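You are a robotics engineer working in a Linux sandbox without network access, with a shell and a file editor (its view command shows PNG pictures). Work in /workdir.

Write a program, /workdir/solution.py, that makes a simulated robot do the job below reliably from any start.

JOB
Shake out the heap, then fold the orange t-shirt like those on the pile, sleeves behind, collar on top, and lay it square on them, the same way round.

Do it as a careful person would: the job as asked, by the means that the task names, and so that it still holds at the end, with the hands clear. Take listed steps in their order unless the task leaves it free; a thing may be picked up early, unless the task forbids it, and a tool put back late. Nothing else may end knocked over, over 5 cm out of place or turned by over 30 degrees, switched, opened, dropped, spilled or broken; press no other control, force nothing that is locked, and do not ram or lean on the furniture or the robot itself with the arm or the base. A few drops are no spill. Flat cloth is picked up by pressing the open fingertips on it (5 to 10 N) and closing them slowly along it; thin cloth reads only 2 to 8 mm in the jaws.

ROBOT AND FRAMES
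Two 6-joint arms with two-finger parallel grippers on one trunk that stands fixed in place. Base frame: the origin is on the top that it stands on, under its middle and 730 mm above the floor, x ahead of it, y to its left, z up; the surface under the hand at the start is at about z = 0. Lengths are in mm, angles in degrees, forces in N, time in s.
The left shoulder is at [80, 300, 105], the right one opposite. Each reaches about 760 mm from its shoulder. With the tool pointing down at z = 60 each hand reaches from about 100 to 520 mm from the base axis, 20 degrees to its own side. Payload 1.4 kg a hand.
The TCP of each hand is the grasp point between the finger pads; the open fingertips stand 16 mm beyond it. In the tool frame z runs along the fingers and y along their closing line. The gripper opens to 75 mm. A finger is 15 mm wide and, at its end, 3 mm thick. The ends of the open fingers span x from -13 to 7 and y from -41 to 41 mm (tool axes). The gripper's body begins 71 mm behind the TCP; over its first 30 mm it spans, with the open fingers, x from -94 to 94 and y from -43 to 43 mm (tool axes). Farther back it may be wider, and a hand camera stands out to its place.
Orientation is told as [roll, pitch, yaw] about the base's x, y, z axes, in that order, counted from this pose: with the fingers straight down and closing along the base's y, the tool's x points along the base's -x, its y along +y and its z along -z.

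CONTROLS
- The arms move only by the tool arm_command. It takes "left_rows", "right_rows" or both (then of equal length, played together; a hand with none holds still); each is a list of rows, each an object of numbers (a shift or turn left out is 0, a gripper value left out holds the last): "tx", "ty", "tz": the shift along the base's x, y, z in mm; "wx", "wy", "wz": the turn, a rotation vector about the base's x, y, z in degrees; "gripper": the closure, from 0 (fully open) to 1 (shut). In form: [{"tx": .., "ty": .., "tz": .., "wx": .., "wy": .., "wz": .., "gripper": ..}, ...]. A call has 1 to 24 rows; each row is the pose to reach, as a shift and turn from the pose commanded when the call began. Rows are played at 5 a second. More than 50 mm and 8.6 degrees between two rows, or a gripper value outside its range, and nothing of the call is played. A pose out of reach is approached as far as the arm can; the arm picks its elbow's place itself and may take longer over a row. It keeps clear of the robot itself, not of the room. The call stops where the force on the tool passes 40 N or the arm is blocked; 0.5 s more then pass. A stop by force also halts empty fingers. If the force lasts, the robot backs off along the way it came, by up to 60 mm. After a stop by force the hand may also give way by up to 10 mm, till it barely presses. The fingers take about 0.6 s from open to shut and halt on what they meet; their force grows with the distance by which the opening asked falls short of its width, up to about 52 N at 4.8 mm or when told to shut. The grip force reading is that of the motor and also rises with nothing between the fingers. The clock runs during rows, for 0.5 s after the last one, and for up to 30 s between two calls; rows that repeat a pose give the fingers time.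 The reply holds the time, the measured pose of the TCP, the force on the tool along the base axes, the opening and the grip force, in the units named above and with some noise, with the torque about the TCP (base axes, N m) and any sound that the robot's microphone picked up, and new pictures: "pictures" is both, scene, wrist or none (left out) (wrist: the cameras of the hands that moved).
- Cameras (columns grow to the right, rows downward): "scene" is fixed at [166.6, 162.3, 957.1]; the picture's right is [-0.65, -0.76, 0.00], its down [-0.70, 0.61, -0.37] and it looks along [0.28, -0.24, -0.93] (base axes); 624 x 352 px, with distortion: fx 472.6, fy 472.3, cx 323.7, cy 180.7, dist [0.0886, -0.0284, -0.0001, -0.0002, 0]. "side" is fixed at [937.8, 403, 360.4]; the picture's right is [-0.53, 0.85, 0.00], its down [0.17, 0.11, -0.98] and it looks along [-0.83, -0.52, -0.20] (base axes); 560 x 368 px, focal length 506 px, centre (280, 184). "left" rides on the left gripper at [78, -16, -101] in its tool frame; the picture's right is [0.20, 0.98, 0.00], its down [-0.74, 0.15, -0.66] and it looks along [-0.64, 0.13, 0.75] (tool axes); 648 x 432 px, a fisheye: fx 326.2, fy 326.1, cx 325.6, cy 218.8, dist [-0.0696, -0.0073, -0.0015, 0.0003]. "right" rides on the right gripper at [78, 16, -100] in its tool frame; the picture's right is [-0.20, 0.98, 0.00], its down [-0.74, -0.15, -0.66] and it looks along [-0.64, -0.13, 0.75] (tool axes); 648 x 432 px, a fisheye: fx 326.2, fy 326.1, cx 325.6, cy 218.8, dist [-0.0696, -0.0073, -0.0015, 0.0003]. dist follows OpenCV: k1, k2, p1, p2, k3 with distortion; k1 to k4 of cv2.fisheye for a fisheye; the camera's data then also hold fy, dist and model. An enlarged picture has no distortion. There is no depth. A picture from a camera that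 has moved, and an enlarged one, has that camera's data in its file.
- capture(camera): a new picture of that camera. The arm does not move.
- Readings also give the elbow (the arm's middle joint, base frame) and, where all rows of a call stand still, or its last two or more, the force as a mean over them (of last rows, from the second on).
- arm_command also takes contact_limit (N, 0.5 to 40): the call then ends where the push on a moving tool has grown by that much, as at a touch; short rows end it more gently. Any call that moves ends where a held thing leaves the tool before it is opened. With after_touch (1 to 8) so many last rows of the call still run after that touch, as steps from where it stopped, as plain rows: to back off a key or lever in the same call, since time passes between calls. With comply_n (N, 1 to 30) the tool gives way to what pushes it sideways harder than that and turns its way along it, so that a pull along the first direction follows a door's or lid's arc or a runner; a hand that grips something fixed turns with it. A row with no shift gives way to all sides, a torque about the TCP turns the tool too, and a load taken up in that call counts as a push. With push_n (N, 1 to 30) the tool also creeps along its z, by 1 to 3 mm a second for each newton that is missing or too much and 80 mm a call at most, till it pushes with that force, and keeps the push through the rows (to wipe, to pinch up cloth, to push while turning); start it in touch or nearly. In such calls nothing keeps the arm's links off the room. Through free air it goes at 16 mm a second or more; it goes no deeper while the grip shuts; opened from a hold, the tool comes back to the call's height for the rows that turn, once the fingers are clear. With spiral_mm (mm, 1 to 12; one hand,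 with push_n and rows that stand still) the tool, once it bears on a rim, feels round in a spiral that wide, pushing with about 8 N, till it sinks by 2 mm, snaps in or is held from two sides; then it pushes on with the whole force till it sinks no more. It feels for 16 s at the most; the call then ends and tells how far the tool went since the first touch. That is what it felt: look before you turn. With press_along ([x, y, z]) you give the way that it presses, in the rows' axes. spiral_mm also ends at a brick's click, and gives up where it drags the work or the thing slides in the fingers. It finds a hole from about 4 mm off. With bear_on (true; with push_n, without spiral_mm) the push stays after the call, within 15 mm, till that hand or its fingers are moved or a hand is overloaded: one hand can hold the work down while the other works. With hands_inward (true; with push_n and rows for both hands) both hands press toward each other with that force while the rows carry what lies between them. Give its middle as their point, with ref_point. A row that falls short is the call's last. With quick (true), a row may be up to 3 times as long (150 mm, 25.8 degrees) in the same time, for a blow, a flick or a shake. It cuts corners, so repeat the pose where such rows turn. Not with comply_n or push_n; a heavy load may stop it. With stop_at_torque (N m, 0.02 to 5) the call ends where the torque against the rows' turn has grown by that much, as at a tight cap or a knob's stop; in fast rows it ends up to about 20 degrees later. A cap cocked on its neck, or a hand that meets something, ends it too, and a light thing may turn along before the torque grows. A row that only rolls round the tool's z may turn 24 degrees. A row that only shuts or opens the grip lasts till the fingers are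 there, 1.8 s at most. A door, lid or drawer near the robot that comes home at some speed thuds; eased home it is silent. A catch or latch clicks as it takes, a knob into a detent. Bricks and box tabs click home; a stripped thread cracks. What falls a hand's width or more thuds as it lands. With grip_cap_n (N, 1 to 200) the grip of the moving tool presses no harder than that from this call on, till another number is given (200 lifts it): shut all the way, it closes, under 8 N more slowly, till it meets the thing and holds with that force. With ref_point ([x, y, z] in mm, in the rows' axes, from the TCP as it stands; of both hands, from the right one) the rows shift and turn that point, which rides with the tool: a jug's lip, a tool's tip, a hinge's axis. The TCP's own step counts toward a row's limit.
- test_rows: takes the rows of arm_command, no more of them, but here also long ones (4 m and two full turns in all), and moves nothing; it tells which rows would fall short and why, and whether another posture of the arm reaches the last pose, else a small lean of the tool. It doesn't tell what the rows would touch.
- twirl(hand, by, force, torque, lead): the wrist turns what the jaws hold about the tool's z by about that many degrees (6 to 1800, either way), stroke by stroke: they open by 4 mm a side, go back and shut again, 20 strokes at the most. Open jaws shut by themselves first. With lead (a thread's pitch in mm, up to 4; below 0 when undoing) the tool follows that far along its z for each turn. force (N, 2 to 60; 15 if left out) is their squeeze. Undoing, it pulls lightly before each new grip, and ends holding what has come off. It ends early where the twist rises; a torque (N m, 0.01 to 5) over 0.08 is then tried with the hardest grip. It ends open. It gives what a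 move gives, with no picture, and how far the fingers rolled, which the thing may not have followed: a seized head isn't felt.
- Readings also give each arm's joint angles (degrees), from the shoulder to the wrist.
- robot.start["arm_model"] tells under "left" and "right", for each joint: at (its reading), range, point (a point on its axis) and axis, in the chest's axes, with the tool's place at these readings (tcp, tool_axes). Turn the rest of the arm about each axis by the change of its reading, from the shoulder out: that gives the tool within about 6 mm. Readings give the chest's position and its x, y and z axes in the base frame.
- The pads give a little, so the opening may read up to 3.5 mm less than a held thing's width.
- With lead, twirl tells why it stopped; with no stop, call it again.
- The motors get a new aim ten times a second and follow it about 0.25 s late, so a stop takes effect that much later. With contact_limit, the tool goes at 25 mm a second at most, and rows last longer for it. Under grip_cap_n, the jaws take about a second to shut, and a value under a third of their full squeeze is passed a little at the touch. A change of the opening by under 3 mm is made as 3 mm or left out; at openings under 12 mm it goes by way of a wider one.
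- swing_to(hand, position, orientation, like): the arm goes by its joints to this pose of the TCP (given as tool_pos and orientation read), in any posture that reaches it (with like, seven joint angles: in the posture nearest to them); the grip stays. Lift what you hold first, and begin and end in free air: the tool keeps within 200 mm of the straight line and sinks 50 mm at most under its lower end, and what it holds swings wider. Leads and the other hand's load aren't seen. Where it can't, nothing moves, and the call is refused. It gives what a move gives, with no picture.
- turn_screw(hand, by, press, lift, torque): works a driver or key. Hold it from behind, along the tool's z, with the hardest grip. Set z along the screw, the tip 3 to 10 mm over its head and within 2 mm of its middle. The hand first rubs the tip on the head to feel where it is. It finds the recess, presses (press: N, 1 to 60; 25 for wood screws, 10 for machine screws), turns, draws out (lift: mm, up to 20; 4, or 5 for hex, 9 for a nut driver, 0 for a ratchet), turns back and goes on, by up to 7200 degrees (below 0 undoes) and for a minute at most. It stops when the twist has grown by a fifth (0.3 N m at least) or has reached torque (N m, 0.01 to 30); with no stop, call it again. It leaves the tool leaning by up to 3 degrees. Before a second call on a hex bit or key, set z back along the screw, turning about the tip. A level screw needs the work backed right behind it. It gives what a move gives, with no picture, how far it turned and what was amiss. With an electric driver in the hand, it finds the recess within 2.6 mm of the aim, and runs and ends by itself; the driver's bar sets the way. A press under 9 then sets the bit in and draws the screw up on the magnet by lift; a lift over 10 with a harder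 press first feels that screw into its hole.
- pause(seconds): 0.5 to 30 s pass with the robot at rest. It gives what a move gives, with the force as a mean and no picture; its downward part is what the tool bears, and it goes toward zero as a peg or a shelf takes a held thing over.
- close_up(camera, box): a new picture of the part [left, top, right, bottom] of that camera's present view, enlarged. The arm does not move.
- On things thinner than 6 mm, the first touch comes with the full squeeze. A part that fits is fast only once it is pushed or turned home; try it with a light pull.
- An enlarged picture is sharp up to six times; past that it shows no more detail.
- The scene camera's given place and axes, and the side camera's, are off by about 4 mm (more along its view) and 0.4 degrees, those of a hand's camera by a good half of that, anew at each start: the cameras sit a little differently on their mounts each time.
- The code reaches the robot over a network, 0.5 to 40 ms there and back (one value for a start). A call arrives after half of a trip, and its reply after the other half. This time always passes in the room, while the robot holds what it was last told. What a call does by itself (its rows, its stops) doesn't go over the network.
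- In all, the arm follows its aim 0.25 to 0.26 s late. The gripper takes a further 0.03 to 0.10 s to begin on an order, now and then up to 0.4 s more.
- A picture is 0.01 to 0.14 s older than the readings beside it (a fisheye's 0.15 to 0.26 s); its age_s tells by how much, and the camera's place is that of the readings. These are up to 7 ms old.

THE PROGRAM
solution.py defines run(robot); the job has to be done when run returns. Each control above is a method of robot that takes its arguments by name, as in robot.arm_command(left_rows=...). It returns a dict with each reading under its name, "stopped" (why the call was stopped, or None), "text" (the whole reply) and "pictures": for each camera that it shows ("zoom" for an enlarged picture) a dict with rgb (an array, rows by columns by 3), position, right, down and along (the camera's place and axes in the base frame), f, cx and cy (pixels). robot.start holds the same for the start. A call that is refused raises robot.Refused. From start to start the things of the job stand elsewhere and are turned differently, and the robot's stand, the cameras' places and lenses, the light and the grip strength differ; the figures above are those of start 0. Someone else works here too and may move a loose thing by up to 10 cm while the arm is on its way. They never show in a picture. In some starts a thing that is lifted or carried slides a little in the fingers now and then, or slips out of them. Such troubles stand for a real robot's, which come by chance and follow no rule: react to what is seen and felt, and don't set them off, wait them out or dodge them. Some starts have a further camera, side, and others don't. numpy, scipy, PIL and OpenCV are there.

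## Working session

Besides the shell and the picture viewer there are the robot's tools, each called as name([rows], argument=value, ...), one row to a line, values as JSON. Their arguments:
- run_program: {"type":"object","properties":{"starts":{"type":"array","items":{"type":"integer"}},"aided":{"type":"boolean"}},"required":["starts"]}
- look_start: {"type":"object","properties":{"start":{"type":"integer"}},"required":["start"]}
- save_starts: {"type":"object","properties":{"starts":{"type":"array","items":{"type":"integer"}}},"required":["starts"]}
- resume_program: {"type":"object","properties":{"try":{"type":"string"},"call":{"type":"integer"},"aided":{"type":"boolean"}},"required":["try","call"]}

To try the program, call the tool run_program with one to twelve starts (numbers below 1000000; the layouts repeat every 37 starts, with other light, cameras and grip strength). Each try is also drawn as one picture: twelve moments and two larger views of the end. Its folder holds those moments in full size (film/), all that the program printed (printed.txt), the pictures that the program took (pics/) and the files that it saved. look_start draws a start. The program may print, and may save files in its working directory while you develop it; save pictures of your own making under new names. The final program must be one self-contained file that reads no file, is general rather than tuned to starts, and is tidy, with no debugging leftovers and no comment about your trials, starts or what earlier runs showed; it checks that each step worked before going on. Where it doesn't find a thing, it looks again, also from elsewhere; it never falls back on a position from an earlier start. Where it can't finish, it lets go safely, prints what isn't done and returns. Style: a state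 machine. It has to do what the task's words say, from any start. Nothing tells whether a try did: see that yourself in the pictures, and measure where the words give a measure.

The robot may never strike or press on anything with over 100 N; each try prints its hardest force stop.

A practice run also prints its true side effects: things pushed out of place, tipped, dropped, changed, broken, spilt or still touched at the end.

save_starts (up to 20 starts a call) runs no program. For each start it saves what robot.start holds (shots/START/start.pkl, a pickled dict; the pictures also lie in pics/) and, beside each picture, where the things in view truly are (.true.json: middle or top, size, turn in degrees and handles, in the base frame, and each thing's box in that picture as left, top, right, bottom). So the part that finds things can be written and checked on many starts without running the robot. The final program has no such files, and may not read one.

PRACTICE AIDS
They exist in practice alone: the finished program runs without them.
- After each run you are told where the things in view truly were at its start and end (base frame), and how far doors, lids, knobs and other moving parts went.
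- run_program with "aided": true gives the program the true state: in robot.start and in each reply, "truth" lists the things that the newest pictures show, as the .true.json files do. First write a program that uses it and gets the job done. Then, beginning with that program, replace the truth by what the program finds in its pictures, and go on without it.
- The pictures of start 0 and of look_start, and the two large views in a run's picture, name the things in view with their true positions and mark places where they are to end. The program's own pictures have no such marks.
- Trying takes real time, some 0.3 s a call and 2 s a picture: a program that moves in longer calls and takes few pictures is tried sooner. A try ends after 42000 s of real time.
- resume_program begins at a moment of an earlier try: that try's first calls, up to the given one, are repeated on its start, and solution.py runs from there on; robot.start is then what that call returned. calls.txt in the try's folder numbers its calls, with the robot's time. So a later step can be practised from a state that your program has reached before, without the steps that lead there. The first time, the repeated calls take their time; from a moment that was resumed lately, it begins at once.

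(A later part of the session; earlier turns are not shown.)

```bash
cd /workdir && cat dev/src/f_spread.py dev/src/g_shirt.py
```

```text
# ---------------------------------------------------------------- shaking out

SHAKE_HEIGHT, HANG_HEIGHT = 490.0, 425.0


@dataclass
class Lane:
    """A strip of table along which the hanging shirt is drawn toward the robot."""
    end: np.ndarray
    bearing: float
    run: float

    def place(self, hand, span, out, z):
        along = heading(self.bearing)
        return at_height(self.end + np.multiply.outer(out, along) + NOMINAL[hand].side * span / 2 * left_of(along), z)


def footprint(lengths, half_width, weight):
    """Where laid cloth will lie: how far out from the held edge, how far aside, and how much it matters."""
    return [[out, aside, weight] for out in lengths for aside in (-half_width, 0.0, half_width)]


LOOSE_SHAPE = np.array(footprint((0, 120, 250), 150.0, 1.0) + footprint([340], 60.0, 0.3))
FLAT_SHAPE = np.array(footprint((0, 70, 140, 355), 150.0, 1.5) + footprint([392], 60.0, 0.8)
                      + footprint((230, 300), 232.0, 1.2) + footprint([330], 195.0, 0.8))
EDGE_SHAPE = np.array(footprint([-15], 155.0, 4.0) + footprint((100, 200), 150.0, 0.5))


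def rate_edges(table, bearings, shape, step):
    """Places and bearings for a held edge, each with a cost for what the cloth would lie on."""
    ends = Grid([[90.0, -390.0], [330.0, 390.0]], 0.0, step).spots
    ends, bearings = np.repeat(ends, len(bearings), 0), np.tile(bearings, len(ends))
    spots = ends[:, None] + shape[:, :1] * heading(bearings)[:, None] + shape[:, 1:2] * heading(bearings + 90)[:, None]
    lack = np.maximum((45.0 - table.clearance) / 25.0, (20.0 - table.inland) / 25.0).clip(min=0.0)
    return ends, bearings, table.grid.sample(lack, spots) ** 2 @ shape[:, 2]


def find_lanes(table, span, shape):
    """Lanes, best first, for cloth of this shape that is held by this span."""
    ends, bearings, costs = rate_edges(table, np.linspace(-48.0, 48.0, 17), shape, 10.0)
    along, aside, runs = heading(bearings), heading(bearings + 90), np.full(len(ends), 450.0)
    for arm in NOMINAL.values():
        hand = ends + arm.side * span / 2 * aside
        offset = hand - arm.foot[:2]
        cramped = [150 - norm(offset), 135 - norm(hand), 45 - table.grid.sample(table.room, hand)]
        edge = ends[:, None] + np.linspace(-135, 135, 7)[:, None] * aside[:, None]
        from_foot = norm(edge - arm.foot[:2]).min(1)
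        cramped += [150 - from_foot, 0.3 * (180 - from_foot), 150 - norm(edge).min(1)]
        costs += (np.maximum(cramped, 0.0) ** 2).sum(0) / 50.0
        reach = np.sqrt(np.maximum(665.0 ** 2 - (offset * aside).sum(1) ** 2, 0))
        runs = np.minimum(runs, reach - (offset * along).sum(1))
        far = ends + 340.0 * along + arm.side * 130.0 * aside
        costs += (np.maximum(norm(far - arm.foot[:2]) - 500.0, 0.0) / 70.0) ** 2
    costs += ((450.0 - runs) / 25.0) ** 2 + (bearings / 60.0) ** 2
    for lane in table.awkward_lanes:
        costs += 5.0 * np.exp(-(norm(ends - lane.end) / 40.0) ** 2 - ((bearings - lane.bearing) / 12.0) ** 2)
    for _ in range(4):
        i = costs.argmin()
        yield Lane(ends[i], bearings[i], runs[i])
        costs[(norm(ends - ends[i]) < 25) & (np.abs(bearings - bearings[i]) < 20)] = np.inf


def lay_down(lane, hand, span):
    share = np.linspace(1.0, 0.0, 9)
    return lane.place(hand, span, lane.run * share, 10.0 + (HANG_HEIGHT - 10.0) * share ** 1.25)


def facing_of(points):
    """The bearing square to the line between the left hand's point and the right hand's."""
    return wrap(angle(points[0] - points[1]) - 90.0)


def abreast(points, middles, facings, span, **manner):
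    """Strokes for both hands, which start at these points and then keep this span about a common way."""
    aside = at_height(np.reshape(span, (-1, 1)) / 2 * heading(facings + 90.0), 0.0)
    manner.setdefault("wipe", at_height(-22.0 * heading(facings[-1]), 2.0))
    return {hand: Stroke(np.vstack([point, (middles + NOMINAL[hand].side * aside)[1:]]), facings, **manner)
            for hand, point in zip(HANDS, points)}


def plan_spread(hands, points, span, shape):
    """A plan to take the shirt at two points (left hand, right hand), lift it over a lane and lay it along it."""
    share, middle, apart = np.linspace(0.0, 1.0, 7), np.mean(points, 0)[:2], norm(points[0] - points[1])
    for lane in find_lanes(hands.table, span, shape):
        lift = at_height(between([middle, lane.place("left", 0.0, 0.6 * lane.run, 0.0)[:2]], share),
                         between([points[:, 2].max() + 70.0, SHAKE_HEIGHT], share ** 0.7))
        middles = np.vstack([at_height(middle, 0.0), lift, lay_down(lane, "left", 0.0)])
        facings = np.pad(between([facing_of(points), lane.bearing], share), (1, 9), "edge")
        spans = np.r_[apart, apart - 16.0 * share, [span] * 9]
        plan = hands.plan(abreast(points, middles, facings, spans))
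        if plan:
            return plan, lane
    return None


def plan_swap(hands, points):
    """A plan to lay the held edge down with one end behind the other, so that the hands can change places."""
    ends, bearings, costs = rate_edges(hands.table, [-90.0, -80.0, -70.0, 70.0, 80.0, 90.0], EDGE_SHAPE, 15.0)
    span, middle = min(norm(points[0] - points[1]), 260.0), np.mean(points, 0)[:2]
    for i in np.argsort(costs + (norm(ends - [310.0, 0.0]) / 40.0) ** 2)[:60:3]:
        along = heading(bearings[i])
        keys = [[*middle, 70.0, facing_of(points)], [*ends[i] + 110.0 * along + [60.0, 0.0], 450.0, bearings[i] / 2],
                [*ends[i] + 170.0 * along, 220.0, bearings[i]], [*ends[i], 10.0, bearings[i]]]
        way = np.vstack([[*middle, 0.0, facing_of(points)], dense(keys, 5)])
        eased = np.interp(np.arange(len(way)), [0, 2], [1.0, 0.0])
        plan = hands.plan(abreast(points, way[:, :3], way[:, 3], span + eased * (norm(points[0] - points[1]) - span)))
        if plan and plan_spread(hands, at_height([plan[h].stroke.way[-1] for h in HANDS[::-1]], 0.0), span, FLAT_SHAPE):
            return plan, Lane(ends[i], bearings[i], 250.0)
    return None


def spread(hands, plan, lane, span, sweep=False):
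    """Lift the pinched shirt, draw it taut or to this span, shake it and lay it down."""
    def aloft(width, moves, pace):
        ways = {hand: [lane.place(hand, width, 0.6 * lane.run + out, SHAKE_HEIGHT + up) for out, up in moves] for hand in HANDS}
        onward = hands.plan_onward(ways, lane.bearing, lets_go=False)
        for i in range(len(moves) if onward else 0):
            hands.advance(onward, slice(3 + i, 4 + i), pace)
        return onward

    hands.advance(plan, slice(3, 4), STEADY)
    hands.advance(plan, slice(4, 10), 70.0)
    while True:
        hands.check_hold(plan)
        width = norm(hands.tip("left") - hands.tip("right"))
        pull = (hands.rig.lag("left") - hands.rig.lag("right"))[:2] @ heading(lane.bearing + 90.0)
        if pull > 24.0 or width > span - 1.0 or not aloft(min(width + 36.0, span), [(0, 0)], STEADY):
            break
    width -= 1.5 * max(pull - 16.0, 0.0)
    aloft(width, [(-50, -80), (40, 0), (-50, -80), (40, 0)], FLICK)
    if sweep:
        aloft(width, [(-120, -30), (-120, -110), (-60, -200), (30, -290), (130, -330), (130, -200), (110, -30)], 70.0)
    for shift, narrowing in itertools.product((0.0, 30.0, 60.0), (0.0, 30.0)):
        moved = replace(lane, end=lane.end + shift * heading(lane.bearing), run=lane.run - 1.5 * shift)
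        ways = {hand: lay_down(moved, hand, width - narrowing) for hand in HANDS}
        if onward := hands.plan_onward(ways, lane.bearing, wipe=plan["left"].stroke.wipe):
            plan = onward
            break
    hands.advance(plan, slice(-12, -11), 70.0)
    hands.advance(plan, slice(-11, -3), STEADY)
    hands.check_hold(plan)
    hands.let_go(plan)


def swings(hand, start, end):
    """Ways between two points round a hand's own foot: a wide one, and one that passes inside the mast."""
    foot = NOMINAL[hand].foot[:2]
    ends = np.array([start[:2], end[:2]]) - foot
    for radius in (norm(ends).mean(), 175.0):
        radii = between([norm(ends[0]), radius, radius, norm(ends[1])], np.linspace(0, 3, 9))
        places = foot + radii[:, None] * heading(np.linspace(*angle(ends), 9))
        yield at_height(places, np.linspace(start[2], end[2], 9))[1:-1]


def plan_fetch(hands, hand, point, lane):
    """A plan to lift the shirt by one point and draw it across the lane, where both hands reach it."""
    foot, middle = NOMINAL[hand].foot[:2], min(0.45 * lane.run, 170.0)
    aloft = foot + unit(point[:2] - foot) * np.clip(norm(point[:2] - foot), 210.0, 450.0)
    raised = np.linspace(point, at_height(aloft, HANG_HEIGHT), 7)
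    laid = np.linspace(lane.place(hand, -200.0, middle, SHAKE_HEIGHT), lane.place(hand, 300.0, middle, 25.0), 7)
    for swing in swings(hand, raised[-1], laid[0]):
        way = np.vstack([raised, swing, laid])
        over_table = hands.table.grid.sample(hands.table.inland, way).min() > 20.0
        if plan := over_table and hands.plan({hand: Stroke(way, NOMINAL[hand].bearing(way) + 90.0)}):
            return plan
    return None


# ---------------------------------------------------------------- the shirt as seen

def mirrored(half):
    """A line that runs from the right side to the left, given by its left half."""
    half = np.array(half, float)
    return np.vstack([half[:0:-1] * [1.0, -1.0], half])


class Pattern:
    """A stretch of outline, with the cloth on its left, as points on and beside it and their depths in the cloth."""

    def __init__(self, corners, margin=3.0):
        lengths = np.r_[0.0, np.cumsum(norm(np.diff(corners, axis=0)))]
        line = between(corners, np.interp(np.linspace(0, lengths[-1], 60), lengths, np.arange(len(corners))))
        inward = left_of(unit(np.gradient(line, axis=0)))
        self.points = np.vstack([line - margin * inward, line + 3.0 * inward])
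        self.depths = np.repeat([-margin, 3.0], len(line))
        self.turn_step = np.degrees(1.0 / norm(line).mean())


# The flat shirt, counted from the middle of its hem toward the collar.
LENGTH, HALF_WIDTH, HALF_STRIP, ARMPIT = 405.0, 152.0, 80.0, 225.0
HEM_END = Pattern(mirrored([[0, 0], [0, HALF_WIDTH - 3], [130, HALF_WIDTH]])[::-1], 20.0)
COLLAR_END = Pattern(mirrored([[0, 0], [2, 30], [13, 53], [-1, 78]]))


class Sight:
    """The outline of the largest thing in a mask of a mosaic."""

    def __init__(self, mosaic, mask):
        self.mosaic, self.grid = mosaic, mosaic.grid
        self.outline = self.grid.outline(opened(closed(mask, 3), 1))
        if self.outline is None or len(self.outline) < 120:
            raise Setback("a shirt is not where it was")
        self.mask = self.grid.fill(self.outline)
        self.depth = depth_in(self.mask, self.grid.step)
        self.points = self.grid.points[self.mask]
        self.area = len(self.points) * self.grid.step ** 2
        in_view = depth_in(np.pad(self.mosaic.seen[1:-1, 1:-1], 1), self.grid.step)
        self.whole = (self.grid.sample(in_view, self.outline) < 4.0).sum() < 30

    def within(self, tip, radius=36.0):
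        """A place for a pinch: the middle of the cloth near a point of the outline."""
        return self.points[norm(self.points - tip) < radius].mean(0)

    def tips(self):
        return cv2.approxPolyDP(cv2.convexHull(self.outline.astype(np.float32)), 22.0, True)[:, 0].astype(float)

    def nearest(self, point):
        return self.outline[norm(self.outline - point).argmin()]

    def tip_near(self, point, outward):
        return self.outline[(self.outline @ unit(outward) - 0.5 * norm(self.outline - point)).argmax()]

    def reach(self, frame, asides):
        """How far ahead the cloth reaches in a frame, at each of these distances aside; NaN where there is none."""
        u, v = frame.local(self.outline).T
        return np.array([max(u[np.abs(v - aside) < 3.0], default=np.nan) for aside in asides])

    def midline(self, guess, low, high):
        """The frame along the middle of the cloth within a stretch of a guessed frame."""
        stations = np.linspace(low, high, 12)
        middles = (self.reach(guess.turned(90.0), -stations) - self.reach(guess.turned(-90.0), stations)) / 2
        slope, aside = np.polyfit(stations, np.nan_to_num(middles), 1)
        return Frame(guess.place([0.0, aside]), guess.bearing + np.degrees(np.arctan(slope)))

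    def find(self, pattern, near=None, slack=np.inf):
        """The frame in which a pattern fits the outline best, and the misfit.

        Near a given frame, straying from it by the slack counts like a mm of misfit.
        """
        def misfits(poses):
            spots = poses[..., None, :2] + pattern.points @ turn(2, -poses[..., 2])[..., :2, :2]
            return np.sqrt(np.minimum((self.grid.sample(self.depth, spots) - pattern.depths) ** 2, 900.0).mean(-1))

        def costs(poses):
            return np.hypot(misfits(poses), norm(poses - [*near.origin, near.bearing]) / slack if near else 0.0)

        if near:
            origins, bearings = Grid(near.origin, 54.0, 6.0).spots, near.bearing + np.arange(-24, 25, 6)
        else:
            origins, bearings = self.outline[::5], np.arange(0.0, 360.0, 6.0)
        poses = np.c_[np.repeat(origins, len(bearings), 0), np.tile(bearings, len(origins))]
        poses = poses[np.argsort(costs(poses))[:24]]
        moves = np.array(list(itertools.product((0, -1, 1, -2, 2), repeat=3))) * [1.0, 1.0, pattern.turn_step]
        for step in (3.0, 2.0, 1.0, 0.5):
            poses = poses + step * moves[costs(poses[:, None] + step * moves).argmin(1)]
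        best = poses[costs(poses).argmin()]
        return Frame(best[:2], wrap(best[2])), misfits(best)

    def shows_print(self):
        """Whether the light print of the shirt's front shows."""
        tint, inner = self.mosaic.tint, self.depth > 8.0
        light = (tint[..., 1] > np.median(tint[inner][:, 1]) + 0.35) & ~is_orange(tint - [0.04, 0.0, 0.0])
        return (light & inner).sum() > 100


def look_at_shirt(eyes, around, z=3.0, colour=is_orange):
    """Look at the place around these points, and further where the shirt goes on beyond what was seen."""
    around, views, count = np.asarray(around, float)[:, :2], [], 3
    for _ in range(3):
        grid = Grid(around, 30.0, 50.0)
        near = depth_in(grid.fill(cv2.convexHull(around.astype(np.float32))[:, 0]), grid.step) > -30
        views += eyes.look(grid.points[near], count, z)
        mosaic = Mosaic(eyes, views, Grid(around, 150.0, 2.0), z)
        sight = Sight(mosaic, mosaic.mask(colour))
        if sight.whole:
            break
        around, count = sight.outline + 40.0 * unit(sight.outline - sight.points.mean(0)), 2
    return sight


@dataclass
class Body:
    """The outstretched shirt: its frame leads from the middle of the hem to the middle of the collar."""
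    sight: Sight
    frame: Frame
    length: float
    collar_misfit: float

    def outermost(self, side, low, high):
        """The point of the outline farthest out on a side (1 left, -1 right) within a stretch, in the body's frame."""
        local = self.frame.local(self.sight.outline)
        return local[np.where((local[:, 0] > low) & (local[:, 0] < high), side * local[:, 1], -np.inf).argmax()]

    def edges(self, side):
        """How far the cloth reaches to a side, at places from the hem up to the shoulder."""
        return np.array([side * self.outermost(side, u - 4, u + 4)[1] for u in np.linspace(30, self.length - 45, 14)])

    def cuffs(self, low=ARMPIT):
        return np.array([self.outermost(side, low, np.inf) for side in (1, -1)])

    def sleeve_reach(self):
        """How far the shorter of the sleeves stands out from the trunk."""
        return np.abs(self.cuffs()[:, 1]).min() - HALF_WIDTH

    def is_stretched(self):
        return self.collar_misfit < 7.0 and -42.0 < self.length - LENGTH < 32.0

    def is_strip(self):
        left, right = self.edges(1), self.edges(-1)
        even = np.abs(left + right - 2.0 * HALF_STRIP - 8.0).max() < 30.0 and np.abs(left - right)[-6:].mean() < 28.0
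        return even and self.is_stretched()


def trace_body(sight, guess):
    """The body near a guessed frame, whether its sides are folded in or not."""
    collar, misfit = sight.find(COLLAR_END, guess.ahead(np.nan_to_num(sight.reach(guess, [0.0])[0])), 5.0)
    frame = guess
    for _ in range(2):
        u, v = frame.local(sight.points).T
        hem = np.percentile(u[np.abs(v - np.median(v)) < 60.0], 1) - 4.0
        band = v[(u > hem + 20.0) & (u < hem + 50.0)]
        edges = np.array([np.percentile(band, 99) + 2.0, 2.0 - np.percentile(band, 1)])
        excess = edges - np.where(edges > (HALF_WIDTH + HALF_STRIP) / 2, HALF_WIDTH, HALF_STRIP)
        origin = frame.place([hem, (excess[0] - excess[1]) / 2])
        frame = Frame(origin, angle(collar.origin - origin))
    return Body(sight, frame, norm(collar.origin - frame.origin), misfit)


TURN_GAIN = 28.0    # a packet that is turned over by its fold comes to lie longer by so much


@dataclass
class Packet:
    """The folded shirt on the table: its frame leads from the middle of the fold to the collar."""
    sight: Sight
    frame: Frame
    length: float
    width: float

    def is_sound(self, face_up):
        size = np.array([self.length + (0.0 if face_up else TURN_GAIN), self.width])
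        square = self.sight.area > 0.78 * self.length * self.width
        return square and np.abs(size - 2.0 * FOLDED_HALF).max() < 29.0 and self.sight.shows_print() == face_up


def trace_packet(sight, guess):
    """The packet that lies along a guessed frame."""
    frame = sight.midline(guess, *np.percentile(guess.local(sight.points)[:, 0], [12, 80]))
    low, high = np.percentile(frame.local(sight.points), [0.2, 99.8], axis=0) + [[-1.0], [1.0]]
    return Packet(sight, Frame(frame.place([low[0], (low[1] + high[1]) / 2]), frame.bearing), *(high - low))


# ---------------------------------------------------------------- the pile

# A folded shirt, counted from its middle; the frame leads from the collar to the fold.
PILE_RIM = PILE_TOP - 11.0
FOLDED_HALF = np.array([114.0, 94.0])
FOLDED = Pattern(mirrored([[107, 0], [105, 83], [-89, 90], [-103, 60], [-112, 50], [-102, 25], [-99, 0]]))
FOLDED_CORNERS = np.array([[105.0, 83.0], [105.0, 83.0], [89.0, 88.0], [89.0, 88.0]])
NECK_OPENING = Grid([[-85.0, -30.0], [-40.0, 30.0]], 0.0, 5.0).points
CORNERS = np.array([[1.0, 1.0], [1.0, -1.0], [-1.0, -1.0], [-1.0, 1.0]])


def find_pile(eyes, around):
    """The frame of the pile's top shirt. Its collar shows in the outline, and by being darker than the chest."""
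    sight = look_at_shirt(eyes, around, PILE_RIM, is_blue)
    middle, _, bearing = cv2.minAreaRect(sight.outline.astype(np.float32))

    def doubt(fit):
        neck, chest = (sight.grid.sample(sight.mosaic.tint, fit[0].place(k * NECK_OPENING)).mean() for k in (1, -1))
        return fit[1] + 5.0 * (neck - chest)

    pile, misfit = min((sight.find(FOLDED, Frame(np.array(middle), bearing + a)) for a in (0, 90, 180, 270)), key=doubt)
    if misfit > 7.0:
        raise Setback("the pile is not in plain sight")
    return pile


def follow_pile(mosaic, pile):
    """Where the pile has gone, if its top shirt shows outside its place from under the orange one; else None."""
    blue = mosaic.mask(is_blue)
    if opened(blue & (np.abs(pile.local(mosaic.grid.points)) > FOLDED_HALF + 14.0).any(-1), 2).sum() < 150:
        return None
    evidence = 1.0 * blue - (mosaic.seen & ~blue & ~mosaic.mask(is_orange))
    spots = pile.place(Grid(CORNERS * FOLDED_HALF, -6.0, 6.0).spots)
    shifts = Grid([0.0, 0.0], 120.0, 5.0).spots
    scores = mosaic.grid.sample(evidence, spots + shifts[:, None]).mean(1) - norm(shifts) / 5000.0
    return Frame(pile.origin + shifts[scores.argmax()], pile.bearing)


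class Stacked:
    """The shirt on the pile, measured in the pile's frame. Its edges are counted round from the fold."""

    def __init__(self, sight, pile):
        self.sight, self.pile = sight, pile
        frames, local = [pile.turned(90.0 * i) for i in range(4)], pile.local(sight.outline)
        self.corners = local[(local @ (CORNERS * [[1.0, 1.0], [1.0, 1.0], [0.6, 1.0], [0.6, 1.0]]).T).argmax(0)]
        middles = np.array([frame.local(sight.points.mean(0))[1:] for frame in frames])
        asides = middles + np.outer([56.0, 70.0, 56.0, 70.0], np.linspace(-1.0, 1.0, 11))
        reaches = np.nan_to_num([sight.reach(frame, row) for frame, row in zip(frames, asides)])
        outermost = np.array([frame.local(sight.outline)[:, 0].max() for frame in frames])
        self.overhang = outermost - np.tile(FOLDED_HALF, 2)
        self.bulges = outermost - np.percentile(reaches, 65, axis=1)
        self.skew = np.degrees(np.mean((reaches[:, 0] - reaches[:, -1]) / np.ptp(asides, axis=1)))
        self.fill = sight.area / np.prod(outermost[:2] + outermost[2:])
        collar, self.collar_misfit = sight.find(COLLAR_END, frames[2].ahead(100.0))
        self.collar_aside = pile.local(collar.origin)[1] - (outermost[1] - outermost[3]) / 2

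    def lacks(self):
        """How far each corner would have to be drawn out to its place."""
        reaches = self.corners * CORNERS
        opposite = np.c_[reaches[[3, 2, 1, 0], 0], reaches[[1, 0, 3, 2], 1]]
        return CORNERS * (np.maximum((reaches + opposite) / 2, FOLDED_CORNERS) - reaches).clip(min=0.0)

    def is_folded(self):
        oversize = self.overhang[:2] + self.overhang[2:]
        whole = self.sight.shows_print() and self.collar_misfit < 9.0 and norm(self.lacks()).max() < 85.0
        return whole and oversize.max() < 45.0

    def flaw(self):
        """The worst departure from a neat shirt that lies square on the pile, as a share of what is allowed."""
        lengths = np.abs([*self.overhang, *(self.overhang[:2] + self.overhang[2:]), self.collar_aside]) / 25.0
        return max(*lengths, *self.bulges / 18.0, abs(self.skew) / 9.0, (1.0 - self.fill) / 0.2,
                   self.collar_misfit / 8.0)


def inspect_pile(eyes, pile):
    """Look down on each edge of the pile, and take the shirt's outline there from that view."""
    corners, outward = pile.place(CORNERS * FOLDED_HALF), heading(pile.bearing + np.arange(0.0, 360.0, 90.0))
    z = PILE_TOP + 8.0
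    views = [eyes.look_down(np.linspace(corners[1 - i], corners[-i], 5), outward[i], z) for i in range(4)]
    mosaic = Mosaic(eyes, views, Grid(corners, 150.0, 2.0), z)
    beyond = (mosaic.grid.points - pile.origin) @ outward.T - np.tile(FOLDED_HALF, 2)
    nearest = (np.moveaxis(beyond, -1, 0) - 1000.0 * (mosaic.details == 0)).argmax(0)
    return Stacked(Sight(mosaic, np.choose(nearest, is_orange(mosaic.tints)) & mosaic.seen), pile)
```

```bash
cd /workdir && cat dev/trace.py dev/gl.py dev/x1.py dev/build.py dev/ld.py dev/t27.py dev/t28.py; ls runs
```

```text
# ======== tracing of the real job
TAG = ['']; PEND = []
def flush_look(marks=(), lines=(), tag=''):
    if PEND:
        eyes, s, call, extra = PEND.pop(); n, SPY[0].n = SPY[0].n, call
        save_sight(SPY[0], eyes, s, '%d #%d %s %s' % (NLOOK[0], call, TAG[0], tag), marks, list(lines) + extra); SPY[0].n = n
def wrapped(owner, name):
    def deco(f):
        old = owner[name] if isinstance(owner, dict) else getattr(owner, name)
        def new(*a, **k): return f(old, *a, **k)
        owner.__setitem__(name, new) if isinstance(owner, dict) else setattr(owner, name, new)
    return deco
@wrapped(globals(), 'look_at_shirt')
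def _(old, eyes, around, z=3.0, colour=is_orange):
    flush_look(); s = old(eyes, around, z, colour)
    if colour is is_orange: PEND.append((eyes, s, SPY[0].n, []))
    return s
@wrapped(globals(), 'find_pile')
def _(old, *a):
    f = old(*a); p = SPY[0].truth.get('folded blue t-shirt')
    log('PILE', R0(f.origin), round(f.bearing, 1), p and ('truth at', R0(f.local(p['centre'])), round(wrap(p['yaw'] - 90 - f.bearing), 1))); return f
@wrapped(globals(), 'trace_body')
def _(old, *a):
    b = old(*a); log('BODY', R0(b.frame.origin), round(b.frame.bearing), 'len %.0f k %.1f' % (b.length, b.collar_misfit), R0(b.edges(1)[::2]), R0(b.edges(-1)[::2]))
    if PEND: PEND[0][3].extend(b.frame.place([[0, k], [b.length, k]]) for k in (HALF_STRIP, -HALF_STRIP))
    return b
@wrapped(Hands, 'pinch')
def _(old, self, plan, *a):
    flush_look([o.stroke.way[0] for o in plan.values()]); log('PINCH', brief(plan)); return old(self, plan, *a)
@wrapped(Table, 'chart')
def _(old, self, eyes, views):
    m = old(self, eyes, views); robot = SPY[0]
    pickle.dump(dict(start=dict(robot.start), views=pack(views), truth=dict(robot.truth), errors=errors_of(eyes.rig), colour=eyes.table_colour, table={k: v for k, v in self.__dict__.items() if isinstance(v, np.ndarray)}), open('survey.pkl', 'wb'))
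    return m
@wrapped(Mosaic, '__init__')
def _(old, self, eyes, views, *a): self.views = list(views); old(self, eyes, views, *a)
@wrapped(globals(), 'trace_packet')
def _(old, *a):
    p = old(*a); log('PACKET', R0(p.frame.origin), round(p.frame.bearing, 1), R0([p.length, p.width]), 'fill %.2f' % (p.sight.area / p.length / p.width)); return p
@wrapped(globals(), 'inspect_pile')
def _(old, eyes, pile):
    flush_look(); k = old(eyes, pile); PEND.append((eyes, k.sight, SPY[0].n, [pile.place((CORNERS * FOLDED_HALF)[[0, 1, 2, 3, 0]])])); T = SPY[0].truth.get('orange t-shirt')
    log('OVERHANG far,left,near,right', R0(k.overhang), 'b', R0(k.bulges), 'skew %.0f fill %.2f collar %.0f %.1f flaw %.2f' % (k.skew, k.fill, k.collar_aside, k.collar_misfit, k.flaw()), k.is_folded(), T and T['top_z']); log('LACKS', R0(k.lacks()), T and (R0(np.c_[pile.local(np.array(T['own_corners'])), np.array(T['own_corners'])[:, 2]]), R0(pile.local(T['neck'])))); return k
@wrapped(Hands, 'plan_onward')
def _(old, self, ways, across=0.0, **m):
    r = old(self, ways, across, **m)
    if 'wipe' in m: log('LAYDOWN span %.0f' % norm(ways['left'][0] - ways['right'][0]), R0((ways['left'][-1] + ways['right'][-1]) / 2), 'run %.0f' % norm((ways['left'][0] - ways['left'][-1])[:2]), 'pull %.0f' % ((self.rig.lag('left') - self.rig.lag('right'))[:2] @ heading(across + 90.)), bool(r))
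    return r
def traced(name):
    @wrapped(Job, name)
    def _(old, self, *a):
        if not a:
            if time.time() - SPY[0].t0 > CAP: raise Halt('time')
        TAG[0] = name; t0 = time.process_time()
        try: r = old(self, *a)
        except Setback as e: log('SETBACK', name, e); raise
        if not a and r.name.lower() != name: log('STATE', name, '->', r.name, 'call', SPY[0].n, 't %.0f real %.0f cpu %.1f' % (SPY[0].t, time.time() - SPY[0].t0, time.process_time() - t0))
        return r
for _n in 'survey shake_out fold_sides fold_hem stack ferry square_up turn_face_down spread_by_hem spread_by_tips fetch'.split(): traced(_n)
def main(robot): Job(robot).run()
def job_of(robot, pile, body=None, around=None):
    rig, eyes, table, hands = resumed(robot); j = Job.__new__(Job); r0 = robot.start
    j.__init__(robot); j.rig, j.eyes, j.table, j.hands = rig, eyes, table, hands
    j.pile = Frame(np.array(pile[:2], float), pile[2])
    if body:
        f = Frame(np.array(body[:2], float), body[2]); j.around = f.place([[0, 100], [0, -100], [420, 100], [420, -100]]); j.body = trace_body(j.look(5.), f); j.tucks = 1
    return j
def end_at(s, f, v, way):
    L = f.local(s.outline); sel = abs(L[:, 1] - v) < 4; return s.outline[sel][(way * L[sel, 0]).argmax()]
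def carry_snap(robot, hands, plan, cuts, pace):
    hands.pinch(plan)
    for a, b in zip([3] + cuts, cuts + [-3]):
        hands.advance(plan, slice(a, b), pace); hands.check_hold(plan); snap(robot, ('side',))
    log('WIDTHS', [hands.rig.width(h) for h in plan]); hands.let_go(plan)
def final(robot, j):
    inspect_pile(j.eyes, j.pile); snap(robot)
CAP = 5800
@wrapped(Job, 'square_up')
def _(old, self):
    r = old(self)
    if r is not State.SQUARE_UP: snap(SPY[0])
    if r is State.SHAKE_OUT and time.time() - SPY[0].t0 > CAP - 2200: raise Halt('checked')
    return r
"""build.py EXPERIMENT [RUN whose survey is embedded]"""
import sys,glob,pickle,zlib,base64,numpy as np
src=''.join(open(f).read() for f in sorted(glob.glob('/workdir/dev/src/*.py')))
if len(sys.argv)>1: src+=open('/workdir/dev/hook.py').read()+''.join(open(f'/workdir/dev/{e}.py').read() for e in sys.argv[1].split(','))
if len(sys.argv)>2:
    S=pickle.load(open(f'/workdir/runs/{sys.argv[2]}/survey.pkl','rb')); L=lambda v:np.asarray(v).tolist()
    D=dict(pictures={h:{k:L(v) for k,v in S['start']['pictures'][h].items() if k!='rgb'} for h in('left','right')},truth=S['truth'],pose={k:L(v) for k,v in S['start'].items() if k.endswith(('tool_pos','orientation'))},errors={h:L(e) for h,e in S['errors'].items()},colour={h:L(e) for h,e in S['colour'].items()},
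        table={k:np.clip(v,-200,200).astype('i2').tobytes() for k,v in S['table'].items()})
    src+='STATE = %r\n'%base64.b85encode(zlib.compress(pickle.dumps(D,4),9))
open('/workdir/solution.py','w').write(src.rstrip('\n')+'\n')
import glob,pickle,sys,time,json
sys.path.insert(0,'/workdir/dev')
exec(compile(''.join(open(f).read() for f in sorted(glob.glob('/workdir/dev/src/*.py'))),'src','exec'))
from fake import Fake
from mk import mont
np.set_printoptions(precision=1,suppress=True,linewidth=200)
def R0(x): return np.round(np.asarray(x, float)).astype(int).tolist()
def unpack(vs): return [View(h,cv2.imdecode(b,1)[...,::-1].copy(),j) for h,b,j in vs]
def rig_of(start):
    f=Fake(globals()); f.start=start; return Rig(f)
def top(im): return np.ascontiguousarray(np.swapaxes(im,0,1)[::-1,::-1,::-1]).clip(0,255).astype('u1')
def rect(t): return np.array(t['centre'][:2])+np.array([[1,1],[1,-1],[-1,-1],[-1,1]])*t['size'][:2]/2@turn(2,t['yaw'])[:2,:2].T
def truth0(s):
    T={}
    for f in glob.glob(f'/workdir/shots/{s%37}/pics/*.true.json'):
        for t in json.load(open(f))['things']: T[t['name']]=t
    return T
def show(tint): return top(np.exp(tint)*[140,168,146])
_S={}
def load(run,n,z=3.0):
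    """the Sight of a saved look, and the saved data"""
    import os
    D=pickle.load(open(f'/workdir/runs/{run}/look{n:02d}.pkl','rb'))
    if run not in _S:
        f=f'/workdir/runs/{run}/survey.pkl'
        S=pickle.load(open(f if os.path.exists(f) else glob.glob('/workdir/runs/*_start'+run.split('start')[1].split('_')[0]+'/survey.pkl')[-1],'rb')); _S[run]=rig_of(S['start'])
    rig=_S[run]; rig.arms={h:Arm(h,e) for h,e in D['errors'].items()}
    eyes=Eyes.__new__(Eyes); eyes.rig=rig; eyes.table_colour=D['colour']; D['eyes']=eyes
    m=Mosaic(eyes,unpack(D['views']),Grid(D['outline'],150.,2.),z); return Sight(m,m.mask(is_orange)),D
def hands_of(run):
    S=pickle.load(open(f'/workdir/runs/{run}/survey.pkl','rb'))
    rig=rig_of(S['start']); rig.arms={h:Arm(h,e) for h,e in S['errors'].items()}; tb=Table(); eyes=Eyes.__new__(Eyes); eyes.rig=rig; eyes.table_colour=S['colour']; tb.chart(eyes,unpack(S['views'])); return Hands(rig,tb)
def att(r, i):
    k = np.nanargmin(np.abs(r.choices[i] - r.postures[i]).sum(1)); return (int(wrap(TWIST[k] - 90, 180)), int(LEAN[k]), int(ROLL[k]))
def brief(plan): return plan and [(h[0], att(r, 2), att(r, -4), round(float(r.cost), 1)) for h, r in plan.items()]
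def fake_sight(poly):
    class M: pass
    m=M(); m.grid=Grid(poly,150.,2.); m.seen=np.ones(m.grid.shape,bool); return Sight(m,m.grid.fill(poly))
def fake_body(f,half=150.):
    H=np.array([[0,150],[245,150],[225,195],[320,235],[375,150],[415,55],[402,0]],float); H[:,1]=np.minimum(H[:,1],half) if half<150 else H[:,1]
    return Body(fake_sight(f.place(np.vstack([H,H[::-1]*[1,-1]]))),f,402.,1.)
def fake_packet(f):
    g=Frame(f.place([208,0]),f.bearing); return Packet(fake_sight(g.place([[0,92],[0,-92],[204,-90],[204,90]])),g,204.,184.)
"""dry run of a resume experiment on a saved look: t27.py RUN LOOK"""
import sys,os; sys.path.insert(0,'/workdir/dev'); from fake import *
os.chdir('/tmp/w'); exec(compile(open('/workdir/solution.py').read(),'/workdir/solution.py','exec'))
RUN=sys.argv[1]; D=pickle.load(open(f'/workdir/runs/{RUN}/look{int(sys.argv[2]):02d}.pkl','rb'))
f=Painter(globals(),int(RUN.split('start')[1]),[([[-450,900],[750,900],[750,-900],[-450,-900]],(140,168,146)),(D['outline'],(170,90,55))]); f.errors=D['errors']; f.start['time_s']=5.
def zoom(*a): pass
run(f); print("".join(l[:200] for l in open("log.txt") if not l.startswith(("  #","LOOK"))))
__name__='x'; exec(open('/workdir/dev/t6.py').read()); exec(open('/workdir/dev/m0.py').read()); __name__='__main__'
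def one(s):
    r=survey_of(s); H=hands_of(r); pile=pile_of(r)
    l=next(find_lanes(H.table,283.,FLAT_SHAPE)); f=Frame(l.end-35*heading(l.bearing),l.bearing); B=fake_body(f,84.); P=fake_packet(f); U=fake_packet(f.ahead(-208-25))
    b=lambda p: p and ' '.join(f'{h}{a}{e}{c}'.replace(' ','') for h,a,e,c in sorted(brief(p)))
    print(s,R0(f.origin),int(l.bearing),R0(pile.origin),int(pile.bearing),'\n   dbl',b(plan_double2(H,B)),'\n   lift',b(plan_lift(H,U,pile)),'\n   far',b(plan_far(H,P,pile)),flush=True)
import multiprocessing as mp
with mp.Pool(2) as p: p.map(one,[int(a) for a in sys.argv[1:]] or range(37),1)
003_start0
004_start14
004_start15
004_start31
004_start8
005_start12
005_start14
005_start15
005_start16
005_start28
005_start31
005_start36
005_start8
007_start16
007_start28
007_start31
007_start8
008_start12
008_start20
008_start25
008_start3
008_start31
008_start33
008_start4
008_start6
009_start20
009_start25
009_start3
009_start33
009_start4
009_start6
010_start0
010_start1
010_start12
010_start2
010_start20
010_start25
010_start3
010_start31
010_start33
010_start4
010_start6
010_start8
011_start31
012_start31
013_start31
014_start31
015_start31
016_start31
017_start31
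018_start31
019_start0
019_start1
019_start12
019_start14
019_start2
019_start20
019_start3
019_start31
019_start33
019_start5
019_start7
019_start8
020_start31
021_start31
022_start31
023_start0
023_start1
023_start2
023_start31
024_start31
025_start31
026_start0
026_start10
026_start12
026_start16
026_start18
026_start2
026_start22
026_start28
026_start35
026_start7
026_start8
026_start9
027_start31
028_start31
029_start31
030_start11
030_start13
030_start15
030_start17
030_start19
030_start21
030_start23
030_start24
030_start26
030_start27
030_start29
030_start30
031_start32
031_start34
031_start36
031_start41
031_start43
031_start62
032_start0
032_start11
032_start13
032_start15
032_start18
032_start22
032_start25
032_start32
032_start35
032_start4
032_start6
032_start7
033_start0
034_start0
035_start0
035_start1
036_start0
036_start1
036_start10
036_start11
036_start12
036_start13
036_start2
036_start3
036_start5
036_start7
036_start8
036_start9
037_start1
037_start10
037_start15
037_start17
037_start2
037_start22
037_start23
037_start3
037_start30
037_start5
037_start8
037_start9
038_start6
039_start1
040_start1
041_start1
042_start1
```

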